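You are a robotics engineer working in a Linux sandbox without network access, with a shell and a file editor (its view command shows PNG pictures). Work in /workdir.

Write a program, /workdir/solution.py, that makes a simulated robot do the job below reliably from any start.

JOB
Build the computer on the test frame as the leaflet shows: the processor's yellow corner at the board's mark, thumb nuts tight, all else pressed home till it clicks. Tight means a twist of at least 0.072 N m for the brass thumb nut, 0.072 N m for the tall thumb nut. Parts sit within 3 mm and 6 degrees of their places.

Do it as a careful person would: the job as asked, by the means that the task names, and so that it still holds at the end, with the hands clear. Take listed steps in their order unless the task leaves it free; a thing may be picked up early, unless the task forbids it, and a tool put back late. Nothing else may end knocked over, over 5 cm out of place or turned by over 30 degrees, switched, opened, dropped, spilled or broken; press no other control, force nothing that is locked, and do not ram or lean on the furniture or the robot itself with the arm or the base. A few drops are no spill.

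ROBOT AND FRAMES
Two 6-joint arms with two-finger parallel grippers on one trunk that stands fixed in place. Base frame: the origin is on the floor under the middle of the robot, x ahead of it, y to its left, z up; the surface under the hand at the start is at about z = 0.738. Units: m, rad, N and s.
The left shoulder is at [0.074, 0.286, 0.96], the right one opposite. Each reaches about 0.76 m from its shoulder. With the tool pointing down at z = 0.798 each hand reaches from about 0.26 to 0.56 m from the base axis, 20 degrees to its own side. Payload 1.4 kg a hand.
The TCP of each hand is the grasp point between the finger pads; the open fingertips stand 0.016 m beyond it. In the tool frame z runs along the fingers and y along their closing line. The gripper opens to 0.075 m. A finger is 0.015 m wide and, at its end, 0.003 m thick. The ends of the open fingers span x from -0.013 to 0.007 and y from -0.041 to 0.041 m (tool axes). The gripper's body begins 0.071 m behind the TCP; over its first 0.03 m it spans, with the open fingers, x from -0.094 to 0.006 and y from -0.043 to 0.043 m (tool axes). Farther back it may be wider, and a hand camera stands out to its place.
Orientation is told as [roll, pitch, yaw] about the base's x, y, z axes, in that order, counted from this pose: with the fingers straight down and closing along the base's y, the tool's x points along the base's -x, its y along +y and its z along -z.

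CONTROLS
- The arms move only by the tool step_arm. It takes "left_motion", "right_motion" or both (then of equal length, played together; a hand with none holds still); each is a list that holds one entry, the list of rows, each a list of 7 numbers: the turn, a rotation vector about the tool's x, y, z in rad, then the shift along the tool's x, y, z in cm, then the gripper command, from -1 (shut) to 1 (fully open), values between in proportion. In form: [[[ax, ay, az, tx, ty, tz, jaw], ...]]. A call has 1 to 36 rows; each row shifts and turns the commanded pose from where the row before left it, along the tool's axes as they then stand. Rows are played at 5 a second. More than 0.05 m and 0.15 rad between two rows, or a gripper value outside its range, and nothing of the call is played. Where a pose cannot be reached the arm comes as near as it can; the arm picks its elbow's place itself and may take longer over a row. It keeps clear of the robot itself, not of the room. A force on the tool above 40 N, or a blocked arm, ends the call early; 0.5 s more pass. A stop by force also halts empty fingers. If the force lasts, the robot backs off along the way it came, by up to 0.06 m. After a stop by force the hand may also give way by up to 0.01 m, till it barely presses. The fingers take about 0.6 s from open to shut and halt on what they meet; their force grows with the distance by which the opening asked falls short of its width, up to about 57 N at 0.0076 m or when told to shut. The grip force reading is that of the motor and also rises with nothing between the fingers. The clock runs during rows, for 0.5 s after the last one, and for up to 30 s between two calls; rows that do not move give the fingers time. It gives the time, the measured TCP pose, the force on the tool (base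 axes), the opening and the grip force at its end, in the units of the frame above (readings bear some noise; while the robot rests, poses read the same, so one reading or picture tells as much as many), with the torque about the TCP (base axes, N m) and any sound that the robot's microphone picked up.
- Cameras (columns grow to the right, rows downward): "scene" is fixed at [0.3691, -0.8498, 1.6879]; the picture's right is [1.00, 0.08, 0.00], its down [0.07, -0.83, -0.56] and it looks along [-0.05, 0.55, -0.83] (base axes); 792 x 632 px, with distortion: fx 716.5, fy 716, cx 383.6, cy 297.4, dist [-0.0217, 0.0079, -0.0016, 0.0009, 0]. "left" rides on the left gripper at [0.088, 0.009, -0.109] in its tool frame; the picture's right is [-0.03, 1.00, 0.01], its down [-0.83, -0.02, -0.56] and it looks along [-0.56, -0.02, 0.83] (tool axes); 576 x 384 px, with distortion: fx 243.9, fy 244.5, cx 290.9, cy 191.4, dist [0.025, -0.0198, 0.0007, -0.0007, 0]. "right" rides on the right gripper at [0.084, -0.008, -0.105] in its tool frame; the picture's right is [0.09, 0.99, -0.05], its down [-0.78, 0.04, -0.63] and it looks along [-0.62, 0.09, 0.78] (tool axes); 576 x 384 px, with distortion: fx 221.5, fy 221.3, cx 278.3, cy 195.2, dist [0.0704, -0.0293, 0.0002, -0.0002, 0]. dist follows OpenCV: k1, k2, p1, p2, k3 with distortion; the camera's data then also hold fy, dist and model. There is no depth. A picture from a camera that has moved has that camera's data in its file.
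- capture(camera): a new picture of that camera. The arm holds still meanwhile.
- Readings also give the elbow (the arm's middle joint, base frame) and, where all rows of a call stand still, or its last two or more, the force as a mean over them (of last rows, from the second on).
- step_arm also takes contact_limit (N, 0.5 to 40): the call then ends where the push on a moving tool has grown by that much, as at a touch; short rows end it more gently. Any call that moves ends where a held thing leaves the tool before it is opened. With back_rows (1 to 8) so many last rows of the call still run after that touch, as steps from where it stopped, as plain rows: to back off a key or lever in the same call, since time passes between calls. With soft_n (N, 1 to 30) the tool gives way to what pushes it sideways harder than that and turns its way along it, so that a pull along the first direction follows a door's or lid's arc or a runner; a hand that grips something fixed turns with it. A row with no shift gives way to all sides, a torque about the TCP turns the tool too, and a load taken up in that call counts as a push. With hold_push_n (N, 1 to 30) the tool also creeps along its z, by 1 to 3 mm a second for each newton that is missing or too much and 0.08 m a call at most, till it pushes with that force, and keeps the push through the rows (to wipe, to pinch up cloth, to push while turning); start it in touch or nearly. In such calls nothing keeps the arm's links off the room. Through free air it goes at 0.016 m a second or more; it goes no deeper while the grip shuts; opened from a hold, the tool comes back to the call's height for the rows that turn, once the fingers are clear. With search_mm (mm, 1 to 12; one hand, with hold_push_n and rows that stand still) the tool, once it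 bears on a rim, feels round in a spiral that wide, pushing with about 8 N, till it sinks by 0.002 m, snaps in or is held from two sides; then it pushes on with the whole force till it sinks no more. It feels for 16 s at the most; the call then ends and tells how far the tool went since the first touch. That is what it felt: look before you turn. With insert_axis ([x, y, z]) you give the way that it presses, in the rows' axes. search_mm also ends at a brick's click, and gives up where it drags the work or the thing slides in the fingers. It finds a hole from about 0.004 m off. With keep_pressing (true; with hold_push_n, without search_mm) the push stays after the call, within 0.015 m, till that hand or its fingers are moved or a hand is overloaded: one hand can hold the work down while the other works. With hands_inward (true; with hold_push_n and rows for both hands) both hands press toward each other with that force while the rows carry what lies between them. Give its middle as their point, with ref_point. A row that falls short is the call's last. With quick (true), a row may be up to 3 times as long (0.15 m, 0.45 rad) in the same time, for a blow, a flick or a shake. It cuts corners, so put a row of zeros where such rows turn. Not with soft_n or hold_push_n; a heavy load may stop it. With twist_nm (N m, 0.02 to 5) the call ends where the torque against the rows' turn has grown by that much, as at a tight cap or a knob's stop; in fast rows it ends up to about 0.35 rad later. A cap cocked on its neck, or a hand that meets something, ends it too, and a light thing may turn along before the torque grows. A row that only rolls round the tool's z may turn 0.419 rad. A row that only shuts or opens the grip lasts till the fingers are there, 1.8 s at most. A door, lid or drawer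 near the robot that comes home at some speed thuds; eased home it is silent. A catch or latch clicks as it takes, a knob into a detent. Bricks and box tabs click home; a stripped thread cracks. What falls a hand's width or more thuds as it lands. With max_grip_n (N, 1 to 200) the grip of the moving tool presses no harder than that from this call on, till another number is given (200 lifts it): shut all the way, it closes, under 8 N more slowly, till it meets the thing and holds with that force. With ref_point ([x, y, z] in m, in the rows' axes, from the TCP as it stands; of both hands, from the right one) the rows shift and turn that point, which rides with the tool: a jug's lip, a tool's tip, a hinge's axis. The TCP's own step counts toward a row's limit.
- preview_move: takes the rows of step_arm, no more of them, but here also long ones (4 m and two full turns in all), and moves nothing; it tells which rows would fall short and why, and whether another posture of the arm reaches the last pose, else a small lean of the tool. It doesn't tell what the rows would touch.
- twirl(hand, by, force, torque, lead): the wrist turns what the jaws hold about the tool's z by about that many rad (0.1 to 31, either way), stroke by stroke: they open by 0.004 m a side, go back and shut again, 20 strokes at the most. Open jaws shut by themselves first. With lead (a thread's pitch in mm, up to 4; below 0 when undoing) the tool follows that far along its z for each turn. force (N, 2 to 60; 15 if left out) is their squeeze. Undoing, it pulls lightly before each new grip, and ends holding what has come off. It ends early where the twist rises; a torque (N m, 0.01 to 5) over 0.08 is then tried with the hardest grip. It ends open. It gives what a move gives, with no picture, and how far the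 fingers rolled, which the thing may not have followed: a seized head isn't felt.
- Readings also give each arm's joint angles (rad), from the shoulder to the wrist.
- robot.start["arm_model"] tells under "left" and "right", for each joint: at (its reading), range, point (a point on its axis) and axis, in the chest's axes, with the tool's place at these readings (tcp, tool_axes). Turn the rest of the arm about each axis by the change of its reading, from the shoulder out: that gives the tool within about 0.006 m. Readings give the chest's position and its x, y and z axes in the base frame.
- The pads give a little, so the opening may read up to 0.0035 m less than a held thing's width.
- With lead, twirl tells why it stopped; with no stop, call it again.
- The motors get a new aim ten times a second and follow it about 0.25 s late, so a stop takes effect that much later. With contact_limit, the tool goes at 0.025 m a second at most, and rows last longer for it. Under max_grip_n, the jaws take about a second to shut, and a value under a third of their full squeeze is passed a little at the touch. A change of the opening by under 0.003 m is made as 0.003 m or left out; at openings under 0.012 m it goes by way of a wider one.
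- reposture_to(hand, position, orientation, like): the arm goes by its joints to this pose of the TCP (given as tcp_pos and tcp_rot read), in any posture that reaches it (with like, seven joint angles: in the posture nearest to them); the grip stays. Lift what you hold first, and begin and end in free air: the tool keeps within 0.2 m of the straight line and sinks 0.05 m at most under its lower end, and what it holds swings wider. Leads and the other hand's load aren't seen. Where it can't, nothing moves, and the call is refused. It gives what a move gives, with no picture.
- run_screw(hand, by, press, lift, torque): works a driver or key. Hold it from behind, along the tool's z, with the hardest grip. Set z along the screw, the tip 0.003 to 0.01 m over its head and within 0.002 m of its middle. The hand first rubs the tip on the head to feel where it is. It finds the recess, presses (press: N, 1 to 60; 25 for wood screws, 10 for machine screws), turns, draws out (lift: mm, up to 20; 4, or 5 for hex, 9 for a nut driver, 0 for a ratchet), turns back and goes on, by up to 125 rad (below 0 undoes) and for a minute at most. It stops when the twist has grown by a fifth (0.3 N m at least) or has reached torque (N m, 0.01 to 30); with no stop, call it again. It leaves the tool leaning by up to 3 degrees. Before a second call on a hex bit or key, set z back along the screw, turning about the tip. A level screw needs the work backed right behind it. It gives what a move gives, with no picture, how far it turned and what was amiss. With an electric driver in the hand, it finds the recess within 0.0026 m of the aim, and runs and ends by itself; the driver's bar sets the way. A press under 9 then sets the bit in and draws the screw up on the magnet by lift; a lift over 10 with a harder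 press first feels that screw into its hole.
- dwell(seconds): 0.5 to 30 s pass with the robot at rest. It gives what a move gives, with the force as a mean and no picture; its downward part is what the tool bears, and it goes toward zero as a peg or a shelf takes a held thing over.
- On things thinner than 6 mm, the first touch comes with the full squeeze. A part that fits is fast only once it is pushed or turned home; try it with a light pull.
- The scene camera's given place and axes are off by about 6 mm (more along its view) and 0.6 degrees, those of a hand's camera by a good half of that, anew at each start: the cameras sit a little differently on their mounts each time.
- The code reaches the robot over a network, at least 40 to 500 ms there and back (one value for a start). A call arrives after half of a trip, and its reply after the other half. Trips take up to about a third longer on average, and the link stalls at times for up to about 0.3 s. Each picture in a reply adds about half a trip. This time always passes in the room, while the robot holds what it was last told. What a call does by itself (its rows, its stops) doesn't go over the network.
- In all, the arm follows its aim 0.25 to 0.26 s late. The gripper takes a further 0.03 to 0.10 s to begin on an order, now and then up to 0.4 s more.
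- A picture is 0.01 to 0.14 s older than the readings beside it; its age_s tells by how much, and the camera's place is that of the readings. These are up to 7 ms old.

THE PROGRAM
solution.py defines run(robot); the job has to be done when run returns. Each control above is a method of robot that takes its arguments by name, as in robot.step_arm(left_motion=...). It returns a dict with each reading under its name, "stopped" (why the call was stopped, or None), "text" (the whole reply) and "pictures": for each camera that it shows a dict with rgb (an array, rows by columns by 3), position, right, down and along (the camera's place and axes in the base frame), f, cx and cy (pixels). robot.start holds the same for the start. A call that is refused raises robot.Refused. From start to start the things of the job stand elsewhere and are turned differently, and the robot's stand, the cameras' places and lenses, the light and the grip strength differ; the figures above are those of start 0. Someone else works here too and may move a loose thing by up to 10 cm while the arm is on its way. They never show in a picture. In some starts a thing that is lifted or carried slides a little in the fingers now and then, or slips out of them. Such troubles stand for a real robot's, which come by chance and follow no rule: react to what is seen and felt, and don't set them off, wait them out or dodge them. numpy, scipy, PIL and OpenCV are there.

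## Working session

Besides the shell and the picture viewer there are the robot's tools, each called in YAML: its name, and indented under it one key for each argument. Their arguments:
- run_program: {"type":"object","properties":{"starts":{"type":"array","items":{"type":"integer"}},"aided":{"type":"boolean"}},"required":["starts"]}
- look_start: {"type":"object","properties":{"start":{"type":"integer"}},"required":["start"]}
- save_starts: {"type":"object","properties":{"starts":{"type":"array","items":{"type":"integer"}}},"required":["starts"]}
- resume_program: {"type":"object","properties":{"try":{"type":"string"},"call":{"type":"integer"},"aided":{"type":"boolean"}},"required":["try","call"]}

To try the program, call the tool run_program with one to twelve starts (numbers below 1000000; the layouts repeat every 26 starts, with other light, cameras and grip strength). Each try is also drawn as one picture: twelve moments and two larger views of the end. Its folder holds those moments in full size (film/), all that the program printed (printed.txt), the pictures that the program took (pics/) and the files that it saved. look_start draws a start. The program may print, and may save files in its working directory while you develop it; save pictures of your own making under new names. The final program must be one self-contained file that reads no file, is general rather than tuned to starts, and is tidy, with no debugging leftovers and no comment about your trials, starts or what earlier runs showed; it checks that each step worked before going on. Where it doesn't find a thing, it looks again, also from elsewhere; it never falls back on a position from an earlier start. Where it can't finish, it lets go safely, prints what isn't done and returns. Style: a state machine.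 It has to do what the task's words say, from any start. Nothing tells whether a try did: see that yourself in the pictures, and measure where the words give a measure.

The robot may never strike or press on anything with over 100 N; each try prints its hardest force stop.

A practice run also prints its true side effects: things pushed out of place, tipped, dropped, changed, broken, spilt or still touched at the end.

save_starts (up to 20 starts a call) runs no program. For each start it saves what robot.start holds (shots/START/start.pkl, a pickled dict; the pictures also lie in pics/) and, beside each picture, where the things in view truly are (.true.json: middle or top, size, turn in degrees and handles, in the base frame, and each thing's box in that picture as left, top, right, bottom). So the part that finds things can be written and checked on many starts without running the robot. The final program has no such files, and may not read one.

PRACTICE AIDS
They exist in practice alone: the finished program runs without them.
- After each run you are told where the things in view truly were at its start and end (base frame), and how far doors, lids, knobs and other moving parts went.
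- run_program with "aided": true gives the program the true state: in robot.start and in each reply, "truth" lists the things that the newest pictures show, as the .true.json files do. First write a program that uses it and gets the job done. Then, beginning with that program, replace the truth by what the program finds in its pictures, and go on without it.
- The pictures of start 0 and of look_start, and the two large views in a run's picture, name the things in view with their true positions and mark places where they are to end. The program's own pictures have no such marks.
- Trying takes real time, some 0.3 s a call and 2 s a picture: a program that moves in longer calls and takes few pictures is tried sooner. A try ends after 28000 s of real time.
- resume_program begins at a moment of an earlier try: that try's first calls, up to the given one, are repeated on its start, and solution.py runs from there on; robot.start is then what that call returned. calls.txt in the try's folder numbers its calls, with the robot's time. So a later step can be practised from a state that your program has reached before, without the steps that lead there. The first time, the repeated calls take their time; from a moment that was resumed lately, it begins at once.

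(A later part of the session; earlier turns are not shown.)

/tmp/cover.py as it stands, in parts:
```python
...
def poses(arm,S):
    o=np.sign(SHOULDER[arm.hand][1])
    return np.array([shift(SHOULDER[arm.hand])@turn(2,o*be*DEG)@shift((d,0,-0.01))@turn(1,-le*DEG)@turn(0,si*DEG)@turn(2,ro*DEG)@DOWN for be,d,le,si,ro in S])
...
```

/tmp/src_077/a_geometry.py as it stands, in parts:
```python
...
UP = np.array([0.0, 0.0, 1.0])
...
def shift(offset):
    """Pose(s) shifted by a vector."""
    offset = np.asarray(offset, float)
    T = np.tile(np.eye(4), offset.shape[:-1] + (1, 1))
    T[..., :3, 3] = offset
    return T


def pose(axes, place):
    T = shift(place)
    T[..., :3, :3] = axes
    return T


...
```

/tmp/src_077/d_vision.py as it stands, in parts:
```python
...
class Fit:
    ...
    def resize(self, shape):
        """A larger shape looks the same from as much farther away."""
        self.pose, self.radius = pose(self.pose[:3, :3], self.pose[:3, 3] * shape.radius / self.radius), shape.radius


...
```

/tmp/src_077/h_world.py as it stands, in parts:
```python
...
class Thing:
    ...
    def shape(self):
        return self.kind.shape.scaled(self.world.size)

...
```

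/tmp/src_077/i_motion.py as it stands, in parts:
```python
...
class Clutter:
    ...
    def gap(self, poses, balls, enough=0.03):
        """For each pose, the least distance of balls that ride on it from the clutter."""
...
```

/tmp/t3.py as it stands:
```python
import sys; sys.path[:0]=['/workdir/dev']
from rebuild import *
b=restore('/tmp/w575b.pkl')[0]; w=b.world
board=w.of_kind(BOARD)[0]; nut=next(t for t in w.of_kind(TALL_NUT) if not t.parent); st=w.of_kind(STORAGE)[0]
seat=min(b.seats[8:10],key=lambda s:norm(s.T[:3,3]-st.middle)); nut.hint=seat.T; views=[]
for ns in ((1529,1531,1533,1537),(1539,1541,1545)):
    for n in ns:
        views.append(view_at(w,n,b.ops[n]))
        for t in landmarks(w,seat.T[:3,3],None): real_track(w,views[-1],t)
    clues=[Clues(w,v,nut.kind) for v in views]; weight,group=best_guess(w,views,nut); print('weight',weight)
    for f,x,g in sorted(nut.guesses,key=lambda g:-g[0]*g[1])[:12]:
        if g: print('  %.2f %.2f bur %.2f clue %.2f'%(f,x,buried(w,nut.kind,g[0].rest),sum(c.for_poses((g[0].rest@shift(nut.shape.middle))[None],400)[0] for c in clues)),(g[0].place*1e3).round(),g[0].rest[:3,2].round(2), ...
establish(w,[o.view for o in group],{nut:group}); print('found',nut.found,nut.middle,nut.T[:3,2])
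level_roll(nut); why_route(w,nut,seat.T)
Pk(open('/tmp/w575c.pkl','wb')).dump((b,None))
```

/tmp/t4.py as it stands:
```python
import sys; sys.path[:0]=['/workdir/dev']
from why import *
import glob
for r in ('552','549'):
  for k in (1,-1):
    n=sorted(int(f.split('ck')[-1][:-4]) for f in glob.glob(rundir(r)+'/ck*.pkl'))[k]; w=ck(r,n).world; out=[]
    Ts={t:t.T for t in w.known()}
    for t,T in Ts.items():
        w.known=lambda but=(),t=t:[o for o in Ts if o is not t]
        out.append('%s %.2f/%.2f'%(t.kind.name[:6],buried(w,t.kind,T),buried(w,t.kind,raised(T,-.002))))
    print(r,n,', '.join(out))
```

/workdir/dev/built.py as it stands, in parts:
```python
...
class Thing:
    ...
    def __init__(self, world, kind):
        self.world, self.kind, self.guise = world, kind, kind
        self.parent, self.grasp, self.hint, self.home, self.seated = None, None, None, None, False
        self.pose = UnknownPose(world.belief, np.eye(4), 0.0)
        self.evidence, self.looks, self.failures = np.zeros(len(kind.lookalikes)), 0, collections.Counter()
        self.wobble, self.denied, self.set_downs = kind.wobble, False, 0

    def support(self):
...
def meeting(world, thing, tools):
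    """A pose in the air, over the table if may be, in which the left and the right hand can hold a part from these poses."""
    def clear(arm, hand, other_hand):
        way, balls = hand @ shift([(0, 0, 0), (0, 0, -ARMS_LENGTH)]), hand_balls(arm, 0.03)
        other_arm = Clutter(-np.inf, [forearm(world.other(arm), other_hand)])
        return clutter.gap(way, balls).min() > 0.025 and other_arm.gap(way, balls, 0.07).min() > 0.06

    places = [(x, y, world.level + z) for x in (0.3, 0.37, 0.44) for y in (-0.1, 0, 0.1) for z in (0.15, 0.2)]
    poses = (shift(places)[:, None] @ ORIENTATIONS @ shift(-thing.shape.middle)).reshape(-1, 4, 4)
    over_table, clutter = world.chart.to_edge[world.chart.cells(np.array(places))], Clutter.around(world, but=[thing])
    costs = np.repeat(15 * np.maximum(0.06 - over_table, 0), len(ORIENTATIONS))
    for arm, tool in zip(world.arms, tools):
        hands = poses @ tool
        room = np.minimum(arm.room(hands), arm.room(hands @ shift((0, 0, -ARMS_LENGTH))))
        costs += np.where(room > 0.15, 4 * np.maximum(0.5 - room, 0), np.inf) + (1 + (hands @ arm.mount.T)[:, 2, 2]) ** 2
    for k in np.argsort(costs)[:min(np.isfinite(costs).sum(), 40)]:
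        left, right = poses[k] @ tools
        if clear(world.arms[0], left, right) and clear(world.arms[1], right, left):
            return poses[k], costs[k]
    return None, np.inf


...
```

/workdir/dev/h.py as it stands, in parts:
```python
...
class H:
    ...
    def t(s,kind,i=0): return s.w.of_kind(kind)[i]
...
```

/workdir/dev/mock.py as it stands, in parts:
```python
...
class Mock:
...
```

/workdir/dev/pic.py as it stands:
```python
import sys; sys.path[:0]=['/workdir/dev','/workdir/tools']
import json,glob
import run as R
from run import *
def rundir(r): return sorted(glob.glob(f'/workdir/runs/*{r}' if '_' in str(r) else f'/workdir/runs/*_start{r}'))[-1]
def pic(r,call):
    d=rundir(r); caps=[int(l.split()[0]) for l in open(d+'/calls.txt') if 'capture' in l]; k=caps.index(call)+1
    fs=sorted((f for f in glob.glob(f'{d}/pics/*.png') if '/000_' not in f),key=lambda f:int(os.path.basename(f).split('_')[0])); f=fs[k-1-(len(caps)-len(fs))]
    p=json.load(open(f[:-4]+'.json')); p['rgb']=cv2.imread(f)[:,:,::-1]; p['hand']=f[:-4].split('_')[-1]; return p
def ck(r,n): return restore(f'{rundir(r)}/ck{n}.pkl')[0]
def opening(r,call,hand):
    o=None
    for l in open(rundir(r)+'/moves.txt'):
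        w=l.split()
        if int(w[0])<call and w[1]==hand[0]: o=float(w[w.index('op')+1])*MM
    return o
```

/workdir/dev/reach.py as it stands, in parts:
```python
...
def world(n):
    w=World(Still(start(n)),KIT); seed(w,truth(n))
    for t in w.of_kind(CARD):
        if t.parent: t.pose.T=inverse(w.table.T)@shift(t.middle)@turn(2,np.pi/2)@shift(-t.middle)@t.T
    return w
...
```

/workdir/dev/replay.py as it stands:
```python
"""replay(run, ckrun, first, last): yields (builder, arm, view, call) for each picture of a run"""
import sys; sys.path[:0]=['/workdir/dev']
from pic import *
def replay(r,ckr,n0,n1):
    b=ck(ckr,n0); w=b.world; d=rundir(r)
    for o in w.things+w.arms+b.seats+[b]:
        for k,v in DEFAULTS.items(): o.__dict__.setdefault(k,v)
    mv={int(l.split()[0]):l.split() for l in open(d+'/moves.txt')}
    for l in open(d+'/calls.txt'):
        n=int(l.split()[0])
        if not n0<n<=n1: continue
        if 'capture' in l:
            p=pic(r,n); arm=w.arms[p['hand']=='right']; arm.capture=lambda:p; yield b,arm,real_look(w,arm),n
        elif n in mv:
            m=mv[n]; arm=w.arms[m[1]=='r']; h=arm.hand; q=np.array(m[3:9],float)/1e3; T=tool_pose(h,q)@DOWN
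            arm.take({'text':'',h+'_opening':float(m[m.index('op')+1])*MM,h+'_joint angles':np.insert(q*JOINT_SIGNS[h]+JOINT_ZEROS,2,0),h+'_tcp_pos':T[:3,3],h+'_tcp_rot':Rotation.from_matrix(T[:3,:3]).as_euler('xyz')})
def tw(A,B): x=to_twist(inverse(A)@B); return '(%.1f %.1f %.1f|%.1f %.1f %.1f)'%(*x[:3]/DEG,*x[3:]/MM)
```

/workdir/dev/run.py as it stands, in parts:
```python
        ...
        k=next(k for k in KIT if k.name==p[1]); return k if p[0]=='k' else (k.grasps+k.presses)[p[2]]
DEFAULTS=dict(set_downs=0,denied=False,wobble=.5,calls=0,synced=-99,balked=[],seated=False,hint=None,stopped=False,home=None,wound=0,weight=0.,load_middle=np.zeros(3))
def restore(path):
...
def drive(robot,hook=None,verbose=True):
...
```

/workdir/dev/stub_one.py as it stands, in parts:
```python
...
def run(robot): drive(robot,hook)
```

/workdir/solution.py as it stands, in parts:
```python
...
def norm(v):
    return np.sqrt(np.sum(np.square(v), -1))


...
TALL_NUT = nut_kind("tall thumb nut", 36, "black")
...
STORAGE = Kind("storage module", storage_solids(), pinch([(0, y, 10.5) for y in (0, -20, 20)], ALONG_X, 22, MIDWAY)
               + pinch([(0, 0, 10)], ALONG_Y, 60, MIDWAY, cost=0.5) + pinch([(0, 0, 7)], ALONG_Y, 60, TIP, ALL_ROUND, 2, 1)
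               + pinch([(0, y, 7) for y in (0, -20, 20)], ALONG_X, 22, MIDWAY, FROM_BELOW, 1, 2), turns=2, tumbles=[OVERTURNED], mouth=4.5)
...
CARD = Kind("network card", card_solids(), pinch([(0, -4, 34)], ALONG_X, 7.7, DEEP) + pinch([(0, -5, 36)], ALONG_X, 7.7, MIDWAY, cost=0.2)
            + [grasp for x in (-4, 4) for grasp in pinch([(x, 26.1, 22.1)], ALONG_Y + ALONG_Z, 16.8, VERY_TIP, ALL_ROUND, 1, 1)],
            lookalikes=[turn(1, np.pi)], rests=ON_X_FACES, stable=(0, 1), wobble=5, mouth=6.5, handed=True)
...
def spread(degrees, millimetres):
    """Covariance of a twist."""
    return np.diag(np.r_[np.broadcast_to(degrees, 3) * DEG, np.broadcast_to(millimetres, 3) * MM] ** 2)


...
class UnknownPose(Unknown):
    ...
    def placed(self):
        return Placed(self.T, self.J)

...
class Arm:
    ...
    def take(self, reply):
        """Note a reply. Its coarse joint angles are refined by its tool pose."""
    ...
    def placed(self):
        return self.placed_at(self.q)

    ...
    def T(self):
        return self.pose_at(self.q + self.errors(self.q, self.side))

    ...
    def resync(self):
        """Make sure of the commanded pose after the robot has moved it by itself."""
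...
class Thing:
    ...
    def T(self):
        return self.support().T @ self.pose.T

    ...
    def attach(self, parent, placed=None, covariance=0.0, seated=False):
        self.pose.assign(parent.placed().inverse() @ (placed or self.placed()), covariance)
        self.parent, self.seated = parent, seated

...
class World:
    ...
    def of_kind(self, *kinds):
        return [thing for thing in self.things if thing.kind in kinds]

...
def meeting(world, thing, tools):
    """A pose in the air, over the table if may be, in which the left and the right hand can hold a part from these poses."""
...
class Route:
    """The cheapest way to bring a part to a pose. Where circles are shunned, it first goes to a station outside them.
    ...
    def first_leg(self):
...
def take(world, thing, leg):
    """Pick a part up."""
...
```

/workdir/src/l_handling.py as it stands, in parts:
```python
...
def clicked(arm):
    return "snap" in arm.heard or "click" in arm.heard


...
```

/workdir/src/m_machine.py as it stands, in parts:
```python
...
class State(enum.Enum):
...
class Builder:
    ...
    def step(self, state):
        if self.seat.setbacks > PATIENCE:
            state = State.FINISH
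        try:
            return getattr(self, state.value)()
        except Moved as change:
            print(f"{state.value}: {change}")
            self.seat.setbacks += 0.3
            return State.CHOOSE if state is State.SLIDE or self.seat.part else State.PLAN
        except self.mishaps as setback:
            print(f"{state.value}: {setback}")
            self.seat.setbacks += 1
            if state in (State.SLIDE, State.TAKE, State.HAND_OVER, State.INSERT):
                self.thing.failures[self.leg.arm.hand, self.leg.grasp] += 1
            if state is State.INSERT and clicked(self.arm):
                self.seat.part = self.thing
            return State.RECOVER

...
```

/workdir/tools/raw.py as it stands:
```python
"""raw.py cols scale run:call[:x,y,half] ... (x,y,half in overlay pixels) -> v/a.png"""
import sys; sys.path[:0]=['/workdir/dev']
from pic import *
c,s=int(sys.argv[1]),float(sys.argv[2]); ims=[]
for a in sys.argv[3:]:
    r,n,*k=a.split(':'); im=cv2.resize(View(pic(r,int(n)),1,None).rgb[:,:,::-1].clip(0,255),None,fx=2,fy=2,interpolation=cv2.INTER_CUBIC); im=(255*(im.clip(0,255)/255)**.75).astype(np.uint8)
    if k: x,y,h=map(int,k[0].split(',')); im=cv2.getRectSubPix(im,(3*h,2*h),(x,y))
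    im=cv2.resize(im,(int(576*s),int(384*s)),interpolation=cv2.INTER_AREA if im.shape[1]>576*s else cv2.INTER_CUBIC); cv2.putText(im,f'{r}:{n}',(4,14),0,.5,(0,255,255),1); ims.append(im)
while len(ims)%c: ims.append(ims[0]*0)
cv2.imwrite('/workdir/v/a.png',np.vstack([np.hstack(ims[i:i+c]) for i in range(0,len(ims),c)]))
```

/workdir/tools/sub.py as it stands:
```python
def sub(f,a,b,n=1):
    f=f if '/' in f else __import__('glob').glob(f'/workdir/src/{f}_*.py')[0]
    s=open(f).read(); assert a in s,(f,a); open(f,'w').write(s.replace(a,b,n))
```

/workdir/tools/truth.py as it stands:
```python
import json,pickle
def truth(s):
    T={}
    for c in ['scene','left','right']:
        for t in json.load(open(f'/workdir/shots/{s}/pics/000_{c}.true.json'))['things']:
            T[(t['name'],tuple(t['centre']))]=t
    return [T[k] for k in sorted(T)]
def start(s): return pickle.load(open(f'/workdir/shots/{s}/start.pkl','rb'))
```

```bash
cd /workdir && python - <<'E'
import sys; sys.path[:0]=['tools']
from sub import sub
sub('k','''    """The share of a part that would lie within other things at a pose."""''','''    """The share of a part that would lie within other things at a pose, even if that is a little too low."""''')
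sub('k','''    return (others.gap(shift(points), np.zeros((1, 4))) < 0).mean()''','''    return min((others.gap(shift(points + rise * UP), np.zeros((1, 4))) < 0).mean() for rise in (0, 0.003))''')
E
python /tmp/t4.py | cut -c1-330 | head -2; python /tmp/t3.py | grep "weight\|found\|taking\| 1.20"; rm -f v/a.png; python tools/raw.py 5 0.62 578:1514 578:1518:550,290,150 578:1523:550,290,150 578:1527:550,290,150 578:1530:550,260,150 578:1532:560,230,150 578:1535:560,230,150 578:1540:560,230,150 578:1546:550,260,150 578:1562:550,260,150 578:1579:550,260,150 578:1581:560,230,150 578:1584:550,260,150 578:1586:550,260,150 578:1591:550,260,150
```

```text
552 71 test f 0.00/0.00, mainbo 0.00/0.00, fan gu 0.00/0.00, networ 0.00/0.00, coolin 0.00/0.00, storag 0.00/0.00, heat s 0.00/0.00, slotte 0.01/0.01, memory 0.00/0.05, memory 0.00/0.03, boot s 0.00/0.04, proces 0.00/0.00, chip c 0.00/0.00, brass  0.00/0.00, brass  0.00/0.00, brass  0.00/0.00, brass  0.00/0.00, tall t 0.00/0.00,
552 1660 test f 0.00/0.00, mainbo 0.07/0.03, fan gu 0.01/0.02, networ 0.00/0.00, coolin 0.00/0.00, storag 0.00/0.08, heat s 0.00/0.00, slotte 0.00/0.00, memory 0.00/0.00, memory 0.00/0.00, boot s 0.04/0.08, proces 0.00/0.01, chip c 0.00/0.00, brass  0.02/0.02, brass  0.01/0.01, brass  0.01/0.01, brass  0.02/0.02, tall t 0.01/0.0
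weight 0.14751048341232828
  1.20 0.04 bur 0.17 clue -0.75 [ 604. -140.  742.] [ 0.19  0.98 -0.01] 31:q57,c40,l50 33:q43,c13,l80
weight 0.19622782913120956
  1.20 0.09 bur 0.45 clue -0.76 [ 565. -193.  742.] [-0.22 -0.98 -0.01] 31:q60,c40,l54 33:q53,c40,l23
  1.20 0.03 bur 0.27 clue -0.87 [ 605. -141.  742.] [ 0.2   0.98 -0.03] 31:q53,c40,l25 45:q48,c24,l48
  1.00 0.01 bur 0.00 clue 1.20 [440.  29. 768.] [ 0.49  0.83 -0.28] 29:q42,c50,l63 31:q35,c45,l105
found True [0.4411 0.0289 0.7682] [-0.5197 -0.8526  0.0547]
taking [2.7873 5.6003] ending [0.198 0.419] by reach [0.0007 0.2706] places 286 r 0.47124643394028354 leg 7.6 L-85[0,0,30]_L-45[0,0,30]=~7
```

View /workdir/v/a.png

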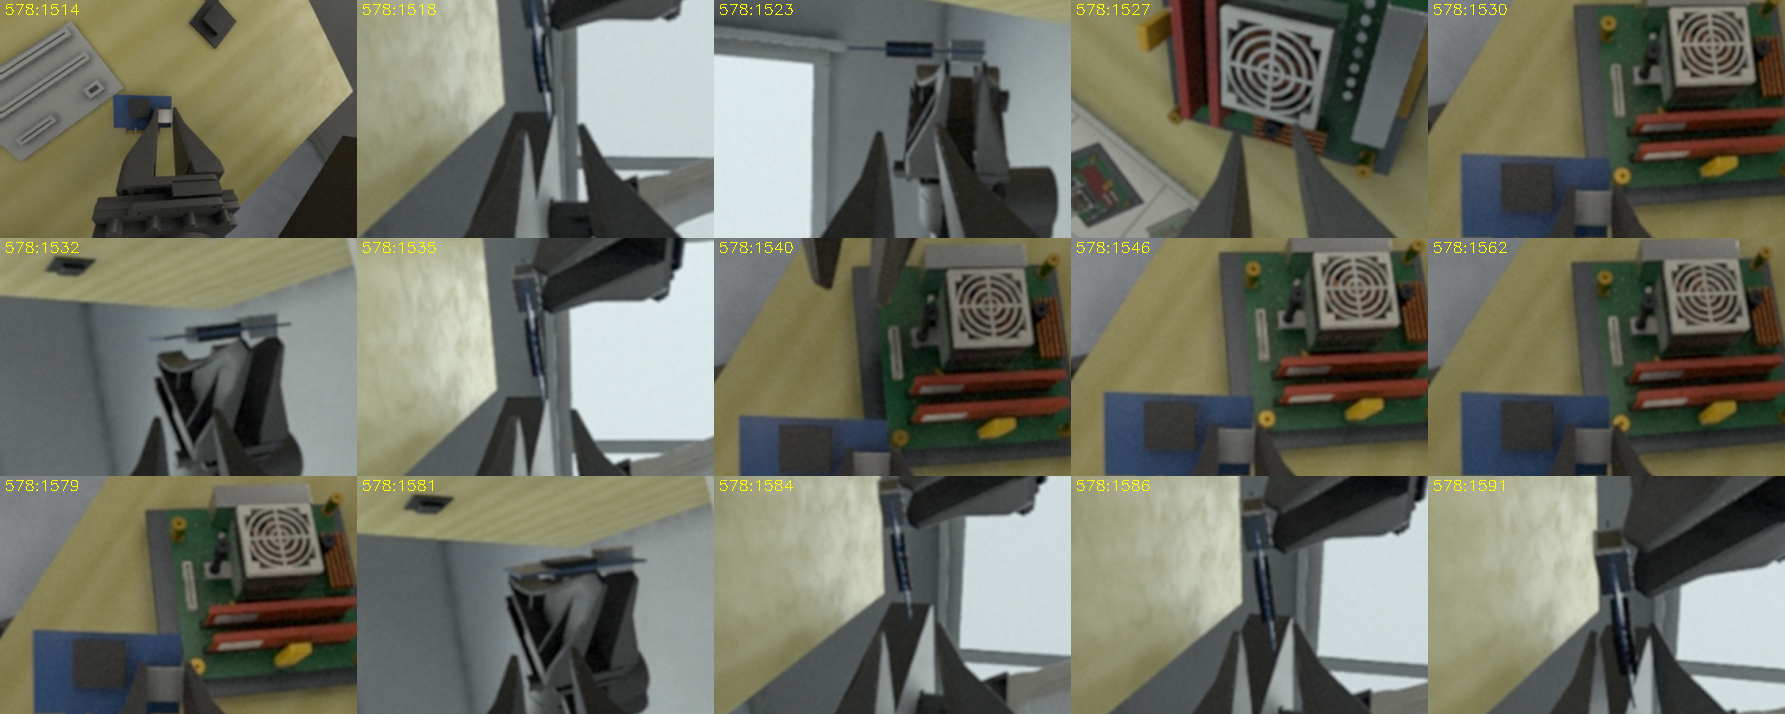

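```bash
cd /workdir && rm -f v/a.png; python tools/raw.py 6 0.52 $(for n in 1990 1992 1994 1998 2010 2019 2025 2030 2045 2052 2058 2062 2071 2079 2083 2088 2103 2112 2116 2121 2132 2142 2144 2160 2164 2171 2180 2181 2187 2193; do echo 571:$n:555,270,130; done)
```

```text
(no output)
```

View /workdir/v/a.png

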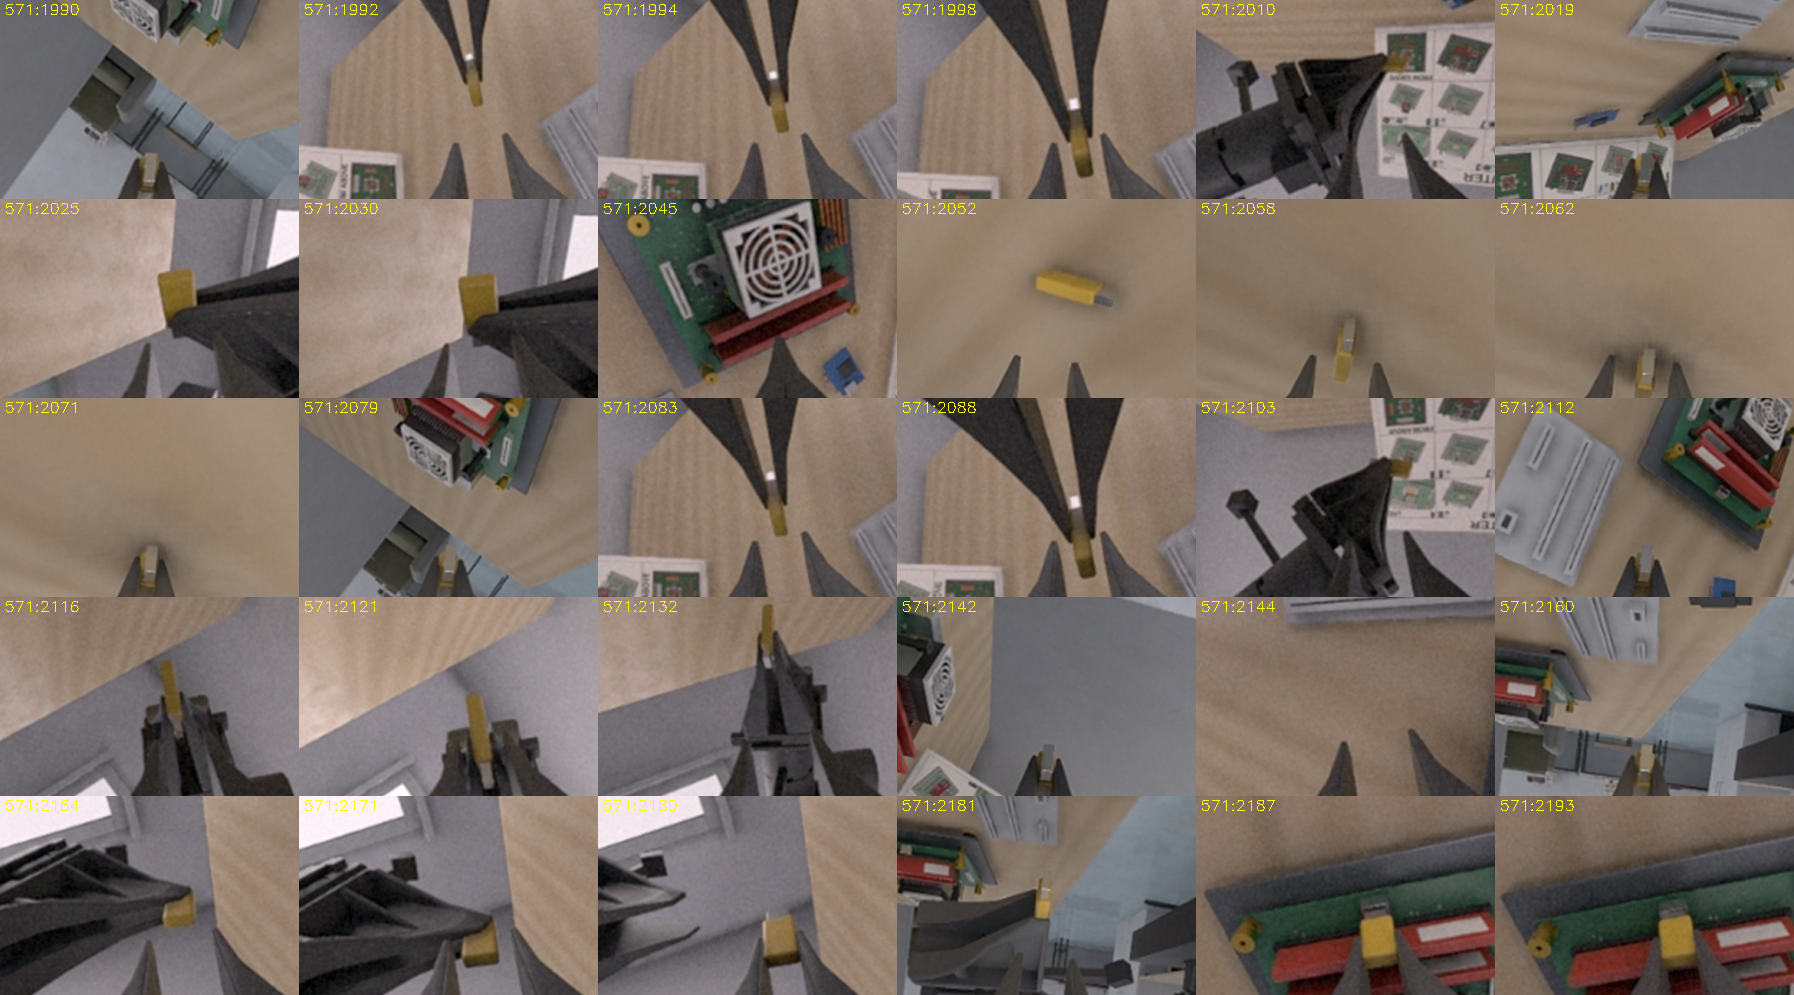

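```bash
cd /workdir && python - <<'E'
import sys; sys.path[:0]=['tools']
from sub import sub
sub('h','''        self.wobble, self.denied, self.set_downs = kind.wobble, False, 0
''','''        self.wobble, self.denied, self.set_downs, self.failed_meetings = kind.wobble, False, 0, ()
''')
sub('j','''    """A pose in the air, over the table if may be, in which the left and the right hand can hold a part from these poses."""
''','''    """A pose in the air in which the left and the right hand can hold a part from these poses. If may be, it is over the
    table, and turned otherwise than those in which passing the part has failed."""
''')
sub('j','''    for arm, tool in zip(world.arms, tools):
        hands = poses @ tool
''','''    costs += sum(1.5 * np.exp(-1.5 * np.square((poses - T)[:, :3, :3]).sum((1, 2))) for T in thing.failed_meetings)
    for arm, tool in zip(world.arms, tools):
        hands = poses @ tool
''')
sub('m','''            if state is State.INSERT and clicked(self.arm):
''','''            if state is State.HAND_OVER:
                self.thing.failed_meetings += (self.leg.meeting,)
            if state is State.INSERT and clicked(self.arm):
''')
sub('dev/run.py','DEFAULTS=dict(','DEFAULTS=dict(misses=0,failed_meetings=(),')
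E
sed -n 110,290p src/g_arm.py | grep -n "def resync" -A22; cat dev/stub_one.py; cat tools/mk.sh; cat dev/mock.py | head -50
```

```text
104:    def resync(self):
105-        """Make sure of the commanded pose after the robot has moved it by itself."""
106-        here = tool_pose(self.hand, self.q)
107-        self.take(self.robot.reposture_to(
108-            hand=self.hand, position=here[:3, 3].tolist(),
109-            orientation=Rotation.from_matrix((here @ DOWN)[:3, :3]).as_euler("xyz").tolist(),
110-            like=np.insert(self.q * JOINT_SIGNS[self.hand] + JOINT_ZEROS, 2, 0).tolist()))
111-        self.command, self.stopped = here, False
112-
113-    def course(self, poses, force=0 * UP):
114-        """Commands that lead the joints through poses; the angles to be read at the end; and how far each joint will
115-        have gone by then since it last turned back."""
116-        self.effort = self.efforts(self.T, force)
117-        last, side = self.q + self.errors(self.q, self.side), self.side
118-        strain = np.clip((self.lead() - self.bias - self.effort / STIFFNESS) / self.band(self.q), -1, 1)
119-        commands, travel = [], np.zeros(6)
120-        for T, true in zip(poses, self.angles(np.array(poses))):
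121-            step, last, self.effort = true - last, true, self.efforts(T, force)
122-            travel = np.where(step * travel < 0, 0, travel) + step
123-            strain, side = (np.clip(state + step / 0.0015, -1, 1) for state in (strain, side))
124-            q = self.readings(T, side)
125-            strain[0] *= abs(travel[0]) > 0.0005
126-            commands.append(q + self.bias + self.band(q) * strain + self.effort / STIFFNESS)
import sys; sys.path[:0]=['/workdir/dev']
from run import *
S=[]
def hook(b,state):
    S.append(b.seat)
    if S[0].done or b.seat.setbacks>=12 and state is not State.RECOVER: return State.DONE
def run(robot): drive(robot,hook)
#!/bin/bash
python /workdir/dev/mock.py $1 t 2>&1 | grep "slide \|drag \|Trace\|Error\|:\|END\|stroke . [4-9][0-9]" | cut -c1-110 | tr -s ' ' | uniq -c | tr -s ' ' | sed 's/^ 1 //' | head -14 | tr '\n' '|' | sed "s/^/$1: /"; echo; rm -rf /tmp/mock$1
"""kinematic stand-in for the robot: catches Python errors before a real try"""
import sys; sys.path[:0]=['/workdir/dev','/workdir/tools','/workdir']
import run as R
from run import *
from truth import truth,start
from plan import fake_chart
class Mock:
    class Refused(Exception): pass
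    def __init__(s,n):
        s.start=dict(start(n)); s.start['truth']=truth(n); s.r=dict(s.start); s.r['text']=''; s.r['stopped']=None
        s.T={h:pose(Rotation.from_euler('xyz',s.r[h+'_tcp_rot']).as_matrix(),s.r[h+'_tcp_pos'])@DOWN for h in SHOULDER}; s.w=None
    def reply(s,h):
        q=joints_for(h,s.T[h])
        if s.w: a=s.w.arms[h=='right']; q=q-a.effort/STIFFNESS; q=np.clip(a.q,q-a.band(q),q+a.band(q))
        s.r[h+'_joint angles']=np.insert(q*JOINT_SIGNS[h]+JOINT_ZEROS,2,0); T=tool_pose(h,q)@DOWN; s.r[h+'_tcp_pos']=T[:3,3]; s.r[h+'_tcp_rot']=Rotation.from_matrix(T[:3,:3]).as_euler('xyz'); return dict(s.r)
    def step_arm(s,**k):
        h='left' if 'left_motion' in k else 'right'
        for r in k[h+'_motion'][0]:
            assert norm(np.array(r[:3]))<(.45 if k.get('quick') else .15) and norm(np.array(r[3:6]))<5; s.T[h]=s.T[h]@from_twist(np.r_[r[:3],np.array(r[3:6])/100]); s.r['clock']+=.2
        s.r['clock']+=.8; s.r[h+'_opening']=(r[6]+1)/2*.075 or .012; return s.reply(h)
    def reposture_to(s,hand,position,orientation,like): s.T[hand]=pose(Rotation.from_euler('xyz',orientation).as_matrix(),position)@DOWN; return s.reply(hand)
    def capture(s,camera): return dict(pictures=s.start['pictures'],truth=[],text='')
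if __name__=='__main__':
    import shutil; D='/tmp/mock'+sys.argv[1][:3]; shutil.rmtree(D,True); os.makedirs(D); os.chdir(D); m=Mock(6 if ':' in sys.argv[1] else int(sys.argv[1]))
    if ':' in sys.argv[1]: m.ck_='/workdir/runs/%s/ck%s.pkl'%tuple(sys.argv[1].split(':'))
    def discover(w,views,things,*a,**k):
        for t in things:
            if not t.parent and t.hint is not None: t.attach(w.table,w.belief.certain(t.hint)); t.weight=1
        if m.w: return
        m.w=w; seed(w,m.start['truth'])
        for t in w.of_kind(CARD):
            if t.parent: t.pose.T=inverse(w.table.T)@shift(t.middle)@turn(2,np.pi/2)@shift(-t.middle)@t.T
        for t in w.things:
            t.evidence[1:]=-999
            if not t.parent and t.kind is STICK: t.attach(w.table,w.belief.certain(shift((.36,.5,w.level))))
    class C(Chart):
        def __init__(s,w,views): fake_chart(w); s.__dict__=w.chart.__dict__; s.__class__=w.chart.__class__
    core.discover=discover; core.Chart.__init__=lambda s,w,v:(fake_chart(w),s.__dict__.update(w.chart.__dict__))[1]; World.see_fingers=lambda *a:None
    core.inspect=core.logged=core.sits=core.clicked=lambda *a:True; World.track=lambda *a,**k:True; core.holding=lambda *a:True
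    core.best_guess=lambda w,v,t:(setattr(t,'guesses',[]),discover(w,v,[t]),(1,[]))[2]; core.establish=lambda *a:None
    core.search=lambda *a,**k:type('F',(),dict(quality=1))
    if len(sys.argv)<3: core.trace=lambda *a:None
    import solution; solution.run(m)
```

```bash
cd /workdir && cat > dev/stub_575.py <<'E'
import sys; sys.path[:0]=['/workdir/dev']
import run as R
from run import *
S=[]
def hook(b,state):
    S.append(b.seat)
    if S[0].done or b.seat.setbacks>=8 and state is not State.RECOVER: return State.DONE
def run(robot):
    real=R.restore
    def restore(path):
        b=real('/workdir/dev/w575b.pkl')[0]; w=b.world
        for o in w.things+w.arms+b.seats+[b]:
            for k,v in DEFAULTS.items(): o.__dict__.setdefault(k,v)
        for a in w.arms: a.robot=R.P; a.take(robot.start); a.jaws=a.opening; a.resync()
        nut=next(t for t in w.of_kind(TALL_NUT) if not t.parent); st=w.of_kind(STORAGE)[0]
        b.seat=seat=min(b.seats[8:10],key=lambda s:norm(s.T[:3,3]-st.middle)); seat.part=b.thing=nut; b.arm=w.arms[0]
        nut.attach(seat.base,seat.placed(),spread(2.5,(1,1,3)))
        return b,State.TIGHTEN
    R.restore=restore; drive(robot,hook)
E
cp /tmp/w575b.pkl dev/; cp dev/stub_575.py solution.py; cat > /tmp/t5.py <<'E'
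import sys,os; sys.path[:0]=['/workdir/dev']
from mock import *
os.makedirs('/tmp/mk',exist_ok=True); os.chdir('/tmp/mk')
m=Mock(6); m.start['clock']=2000
core.inspect=core.logged=core.sits=lambda *a:True; World.track=lambda *a,**k:True; core.holding=lambda *a:True
core.best_guess=lambda w,v,t:(setattr(t,'guesses',[]),(0,[]))[1]
real=m.step_arm
def sa(**k):
    r=real(**k)
    for h in ('left','right'):
        if r[h+'_opening']==.012: r[h+'_opening']=0
    return r
m.step_arm=sa
core.look_over_table=lambda *a:1/0
import solution; solution.run(m)
b=restore('/workdir/dev/w575b.pkl')[0]; w=b.world; t=w.of_kind(CARD)[0]; t.failed_meetings=(); seat=b.seats[-1]
for k in range(4):
    leg=Route(w,t,seat.T).first_leg(); print(t.note,leg.meeting[:3,3],Rotation.from_matrix(leg.meeting[:3,:3]).as_rotvec()); t.failed_meetings+=(leg.meeting,)
E
time python /tmp/t5.py | grep -v '^$' | cut -c1-150; rm -rf /tmp/mk
```

```text
resume (np.float64(40.0), '/workdir/runs/027_start6/ck2.pkl', 2)
@2 t0 real0 TIGHTEN tall thumb nut 
   stroke left 10.0 200.0
tighten: the jaws missed the tall thumb nut
@17 t18 real1 RECOVER tall thumb nut 
@21 t27 real1 CHOOSE  
@21 t27 real1 CHECK tall thumb nut 
@21 t27 real1 TIGHTEN tall thumb nut 
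   stroke left 10.0 200.0
tighten: the jaws missed the tall thumb nut
@33 t43 real2 RECOVER tall thumb nut 
@38 t52 real2 CHOOSE  
@38 t52 real2 CHECK tall thumb nut 
check: the tall thumb nut does not sit on its seat
@38 t52 real2 RECOVER tall thumb nut 
@41 t56 real3 SEARCH tall thumb nut 
   guess [460.5  51.3]
   guess [460.5  51.3]
   guess [460.5  51.3]
@64 t113 real4 SURVEY tall thumb nut 
Traceback (most recent call last):
  File "/workdir/dev/run.py", line 85, in drive
    was=state; state=b.step(state)
                     ~~~~~~^^^^^^^
  File "/workdir/src/m_machine.py", line 77, in step
    return getattr(self, state.value)()
           ~~~~~~~~~~~~~~~~~~~~~~~~~~^^
  File "/workdir/src/m_machine.py", line 96, in survey
    views = look_over_table(world, 35 * np.sin(2 * self.surveys))
  File "/tmp/t5.py", line 14, in <lambda>
    core.look_over_table=lambda *a:1/0
                                   ~^~
ZeroDivisionError: division by zero
END @64 t113 real4 MB160 
Traceback (most recent call last):
  File "/tmp/t5.py", line 18, in <module>
    leg=Route(w,t,seat.T).first_leg(); print(t.note,leg.meeting[:3,3],Rotation.from_matrix(leg.meeting[:3,:3]).as_rotvec()); t.failed_meetings+=(leg.meeting,)
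                                                    ~~~~~~~~~~~^^^^^^
TypeError: 'NoneType' object is not subscriptable

real	0m8.410s
user	0m8.081s
sys	0m0.303s
```

```bash
cd /workdir && cat > /tmp/t6.py <<'E'
import sys; sys.path[:0]=['/workdir/dev']
from why import *
for r,n in (('552',1622),('549',1759),('549',1557)):
    b=ck(r,n); w=b.world; t=b.thing; t.failed_meetings=()
    for k in range(4):
        leg=Route(w,t,b.seat.T).first_leg()
        if leg.meeting is None: print(t.note); break
        print(t.kind.name,t.note,leg.meeting[:3,3],Rotation.from_matrix(leg.meeting[:3,:3]).as_rotvec()); t.failed_meetings+=(leg.meeting,)
E
python /tmp/t6.py
```

```text
network card 5.5 R110[4,26,22]=L10[0,-4,34]= [ 0.3742 -0.1209  0.8952] [-0.9512 -1.1444 -1.082 ]
network card 6.2 R110[4,26,22]=L10[0,-4,34]= [ 0.3742 -0.1209  0.8952] [-0.9512 -1.1444 -1.082 ]
network card 7.0 R110[4,26,22]=L10[0,-4,34]= [ 0.3742 -0.1209  0.8952] [-0.9512 -1.1444 -1.082 ]
network card 7.7 R110[4,26,22]=L10[0,-4,34]= [ 0.3742 -0.1209  0.8952] [-0.9512 -1.1444 -1.082 ]
boot stick 4.3 R-90[0,0,14]=L20[0,0,33]= [ 0.4467 -0.1167  0.8774] [ 0.5427 -1.504  -2.6309]
boot stick 4.6 R-90[0,0,14]=L20[0,0,33]= [ 0.446  -0.1075  0.8689] [-0.4935  0.5546  2.9383]
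boot stick 4.7 R-90[0,0,14]=L20[0,0,33]= [0.3718 0.0872 0.9211] [-0.0624 -0.9465 -2.5793]
boot stick 5.0 R-90[0,0,14]=L20[0,0,33]= [ 0.2908 -0.112   0.8731] [-0.8203 -0.9076 -2.7377]
memory module 7.1 R-45[0,0,25]=L35[45,0,25]= [ 0.4477 -0.0994  0.9238] [-0.4183 -0.445   1.6218]
memory module 7.2 R-45[0,0,25]=L35[45,0,25]= [ 0.3742 -0.101   0.8723] [-0.3132 -0.1368  1.841 ]
memory module 10.4 R-45[0,0,25]=L45[45,0,25]= [0.3726 0.1064 0.8733] [ 0.0386 -0.5991  2.2002]
memory module 10.8 R-45[0,0,25]=L45[45,0,25]= [0.3663 0.0008 0.8721] [0.259  0.1365 1.751 ]
```

resume_program:
  try: "077_start575"
  call: 1256
  aided: true

```text
start 575: the program ran to its end; ended at 2546 s after 252 calls; force stops 0; side effects: none; picture: runs/079_start575/film.png
truly, at the start (base frame, m): test frame middle [0.502, 0.044, 0.754], turned 158.0 degrees; mainboard middle [0.642, 0.385, 0.752], turned -113.0 degrees; processor middle [0.353, -0.167, 0.749], turned 110.0 degrees; heat sink middle [0.764, -0.36, 0.754], turned -78.0 degrees; brass thumb nut middle [0.358, 0.151, 0.743], turned 48.0 degrees; brass thumb nut middle [0.32, 0.167, 0.743], turned 1.0 degrees; brass thumb nut middle [0.459, 0.271, 0.743], turned 85.0 degrees; brass thumb nut middle [0.45, 0.342, 0.743], turned 13.0 degrees; storage module middle [0.435, -0.187, 0.744], turned 176.0 degrees; tall thumb nut middle [0.554, -0.312, 0.743], turned -165.0 degrees; tall thumb nut middle [0.366, -0.342, 0.743], turned 61.0 degrees; cooling fan middle [0.511, -0.391, 0.744], turned 4.0 degrees; fan guard middle [0.41, -0.462, 0.742], turned 41.0 degrees; memory module middle [0.568, -0.198, 0.756], turned 82.0 degrees; memory module middle [0.6, -0.203, 0.756], turned 82.0 degrees; network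 card middle [0.358, -0.258, 0.742], turned 119.0 degrees
truly, at the end (base frame, m): test frame middle [0.5, 0.046, 0.754], turned 158.0 degrees; mainboard middle [0.5, 0.047, 0.776], turned 158.0 degrees; heat sink middle [0.5, 0.035, 0.787], turned -23.0 degrees; brass thumb nut middle [0.459, 0.142, 0.773], turned -4.0 degrees; brass thumb nut middle [0.404, 0.006, 0.773], turned 81.0 degrees; brass thumb nut middle [0.549, -0.03, 0.773], turned 126.0 degrees; brass thumb nut middle [0.596, 0.087, 0.773], turned -16.0 degrees; storage module middle [0.435, 0.057, 0.77], turned 158.0 degrees; tall thumb nut middle [0.442, 0.028, 0.769], turned 153.0 degrees; tall thumb nut middle [0.366, -0.342, 0.743], turned 61.0 degrees; cooling fan middle [0.511, -0.391, 0.744], turned 4.0 degrees; fan guard middle [0.41, -0.462, 0.742], turned 41.0 degrees; memory module middle [0.568, -0.198, 0.756], turned 82.0 degrees; memory module middle [0.6, -0.203, 0.756], turned 82.0 degrees; network card middle [0.355, -0.286, 0.742], turned 116.0 degrees; yellow boot stick middle [0.542, -0.218, 0.762], turned -107.0 degrees
```

```bash
cd /workdir; ls runs | tail -4; grep -v '^$' runs/079_start575/printed.txt | cut -c1-140 | head -130
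```

```text
077_start579
077_start580
077_start581
079_start575
resume (np.float64(18.236000000000033), '/workdir/runs/070_start490/ck1219.pkl', 1219)
@1219 t2048 real1 TIGHTEN tall thumb nut 
   stroke left 10.0 200.0
     #1221 l mainb q67 s4; test  q84 s4; tall  NO q33 s15
     #1223 l mainb q67 s6
     #1225 l mainb q65 s4
tighten: the jaws missed the tall thumb nut
@1226 t2060 real13 RECOVER tall thumb nut 
     #1231 l mainb q55 s1
@1231 t2069 real19 CHOOSE  
@1231 t2069 real19 CHECK tall thumb nut 
     #1232 l mainb q56 s2; test  q84 s4; tall  q39 s128
   sits [ 2.9 -0.4 -0.   0.1  0.   0.7]
@1232 t2069 real20 TIGHTEN tall thumb nut 
   stroke left 10.0 200.0
     #1234 l mainb q68 s9; test  q84 s4; tall  NO q37 s127
     #1237 l mainb q68 s4
     #1239 l mainb q65 s8
tighten: the jaws missed the tall thumb nut
@1240 t2081 real29 RECOVER tall thumb nut 
     #1245 l mainb q57 s5
@1245 t2090 real36 CHOOSE  
@1245 t2090 real36 CHECK tall thumb nut 
check: the tall thumb nut does not sit on its seat
@1245 t2090 real36 RECOVER tall thumb nut 
     #1249 l mainb q57 s4
@1249 t2094 real40 SEARCH tall thumb nut 
   guess 0.28 0.16 0.14 0.10 0.10 0.05 [ 379.  -152.3]
   guess 0.58 0.46 0.41 0.39 0.33 0.16 [ 378.2 -151.7]
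   found [ 377. -154.  741.] up [ 1. -0.  0.] w0.56 c145
@1266 t2141 real90 PLAN tall thumb nut 
     #1268 r tall  q62 s20
   drag [ -7.  -74.7] -1.0 3.0 50.0 210.8
@1268 t2157 real101 DRAG tall thumb nut 
     #1270 r netwo q81 s0; slott q78 s3; mainb q58 s7; tall  q59 s7
   down [0.5 0.1 0.8] [-0.2, -0.3, 6.3]
   drawn [-13.2 -79.9  -8.7] [-1.1, 2.7, -2.1]
@1276 t2176 real111 FIND tall thumb nut 
   found [ 381. -175.  742.] up [1. 0. 0.] w0.32 c177
@1280 t2182 real116 PLAN tall thumb nut 
@1280 t2182 real117 TAKE tall thumb nut 3.2 R-45[0,0,30]=
     #1282 r netwo NO q17 s3221; slott q74 s3; mainb q63 s3; tall  q53 s12
     #1287 r tall  q48 s6
     #1292 r tall  q53 s33
take: the jaws stopped at 0.3 mm on the tall thumb nut
@1299 t2206 real133 RECOVER tall thumb nut 
     #1305 l mainb q55 s7
@1305 t2216 real137 SEARCH tall thumb nut 
   guess 0.41 0.41 0.33 0.28 0.20 0.15 [ 375.3 -181.5]
   guess 0.67 0.53 0.49 0.46 0.42 0.42 [ 375.5 -181.9]
   found [ 376. -182.  741.] up [ 1.   0.  -0.1] w0.62 c668
@1321 t2253 real175 PLAN tall thumb nut 
@1321 t2253 real181 TAKE tall thumb nut 8.4 R0[0,0,18]_R-40[0,0,30]=~7
     #1323 r netwo q72 s3; slott q76 s1; mainb -; tall  q59 s5
     #1325 r tall  q63 s16
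     #1330 r tall  q56 s17
     #1337 r tall  q57 s5
     #1339 r tall  q59 s115
   held [ 1.8 -3.9 -6.1] c668
@1339 t2290 real200 SET_DOWN tall thumb nut 
     #1341 r slott q72 s5; mainb q74 s3; netwo -; tall  q40 s74
     #1350 r tall  q46 s105
@1350 t2308 real232 PLAN tall thumb nut 
@1350 t2308 real233 TAKE tall thumb nut 1.9 L-35[0,0,30]=
     #1355 l slott q74 s1; mainb q53 s5; netwo -; tall  q48 s619
     #1358 l tall  q38 s66
     #1362 l tall  q50 s189
take: the jaws stopped at 0.0 mm on the tall thumb nut
@1368 t2335 real246 RECOVER tall thumb nut 
     #1373 l mainb q59 s2
@1373 t2343 real250 SEARCH tall thumb nut 
   guess 0.13 0.06 0.04 0.04 0.02 0.02 [ 455.8 -118.5]
   guess 0.07 0.06 0.01 -0.02 -0.05 -0.07 [ 454.3 -119.1]
   found [ 455. -117.  743.] up [ 1.  -0.   0.1] w0.44 c334
@1388 t2390 real291 PLAN tall thumb nut 
@1388 t2390 real294 TAKE tall thumb nut 4.9 R90[0,0,30]_L-45[0,0,30]=
     #1390 r slott q80 s1; mainb q61 s3; netwo -; tall  q49 s145
     #1393 r tall  q46 s69
     #1398 r tall  q43 s62
take: the tall thumb nut lies otherwise than was thought
@1399 t2419 real307 PLAN tall thumb nut 
     #1402 r tall  q45 s126
@1402 t2424 real312 TAKE tall thumb nut 2.3 R-50[0,0,30]=
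     #1404 r slott q76 s7; mainb q59 s4; netwo -; tall  q48 s114
     #1406 r tall  q49 s123
     #1411 r tall  q49 s534
take: the jaws stopped at 0.0 mm on the tall thumb nut
@1419 t2443 real325 RECOVER tall thumb nut 
     #1426 l mainb q56 s8
@1426 t2456 real332 SEARCH tall thumb nut 
   guess 0.08 0.08 0.06 0.03 0.03 0.00 [ 471.6 -115.2]
   guess 0.07 0.01 -0.01 -0.01 -0.07 -0.10 [ 472.9 -114.9]
   found [ 471. -116.  736.] up [1.  0.1 0.2] w0.39 c67
@1442 t2498 real372 PLAN tall thumb nut 
     #1444 r tall  q40 s331
@1444 t2513 real380 TAKE tall thumb nut 1.7 R-40[0,0,30]=
     #1446 r slott q78 s3; mainb q64 s2; tall  q48 s19
     #1448 r tall  q50 s10
     #1453 r tall  q47 s530
take: the jaws stopped at 0.0 mm on the tall thumb nut
@1462 t2533 real394 RECOVER tall thumb nut 
     #1469 l mainb q58 s3
END @1469 t2546 real402 MB226 
```

```bash
cd /workdir && grep -n "CARRIER" src/*.py; ls runs/079_start575/o*.jpg | head -14 | tr '\n' ' '; python - <<'E'
import cv2,numpy as np,glob
ims=[cv2.imread(f'/workdir/runs/079_start575/o{n}.jpg') for n in (1268,1270,1323,1339)]
print(ims[0].shape)
ims=[cv2.resize(i[:i.shape[0]*6//10,i.shape[1]//5:i.shape[1]*4//5],(600,400)) for i in ims]
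cv2.imwrite('/workdir/v/b.png',np.vstack([np.hstack(ims[:2]),np.hstack(ims[2:])]))
E
```

```text
src/c_parts.py:238:CARRIER = Kind("chip carrier", carrier_solids())
src/c_parts.py:241:KIT = [FRAME, BOARD, GUARD, CARD, FAN, STORAGE, SINK, TRAY, MEMORY, MEMORY, STICK, PROCESSOR, CARRIER,
src/k_finding.py:27:    kind, open_pixels = things[0].guise, view.uncovered(world.bodies(view, world.of_kind(TRAY, CARRIER)))
src/k_finding.py:119:            world.of_kind(CARRIER)[0].attach(world.table, thing.placed() @ world.sized((0, 0, -11.2)))
src/l_handling.py:22:    near = [thing for thing in world.known([but]) if thing.parent is world.table and thing.kind is not CARRIER
runs/079_start575/o1221.jpg runs/079_start575/o1223.jpg runs/079_start575/o1225.jpg runs/079_start575/o1231.jpg runs/079_start575/o1232.jpg runs/079_start575/o1234.jpg runs/079_start575/o1237.jpg runs/079_start575/o1239.jpg runs/079_start575/o1245.jpg runs/079_start575/o1249.jpg runs/079_start575/o1268.jpg runs/079_start575/o1270.jpg runs/079_start575/o1282.jpg runs/079_start575/o1287.jpg (768, 1152, 3)
```

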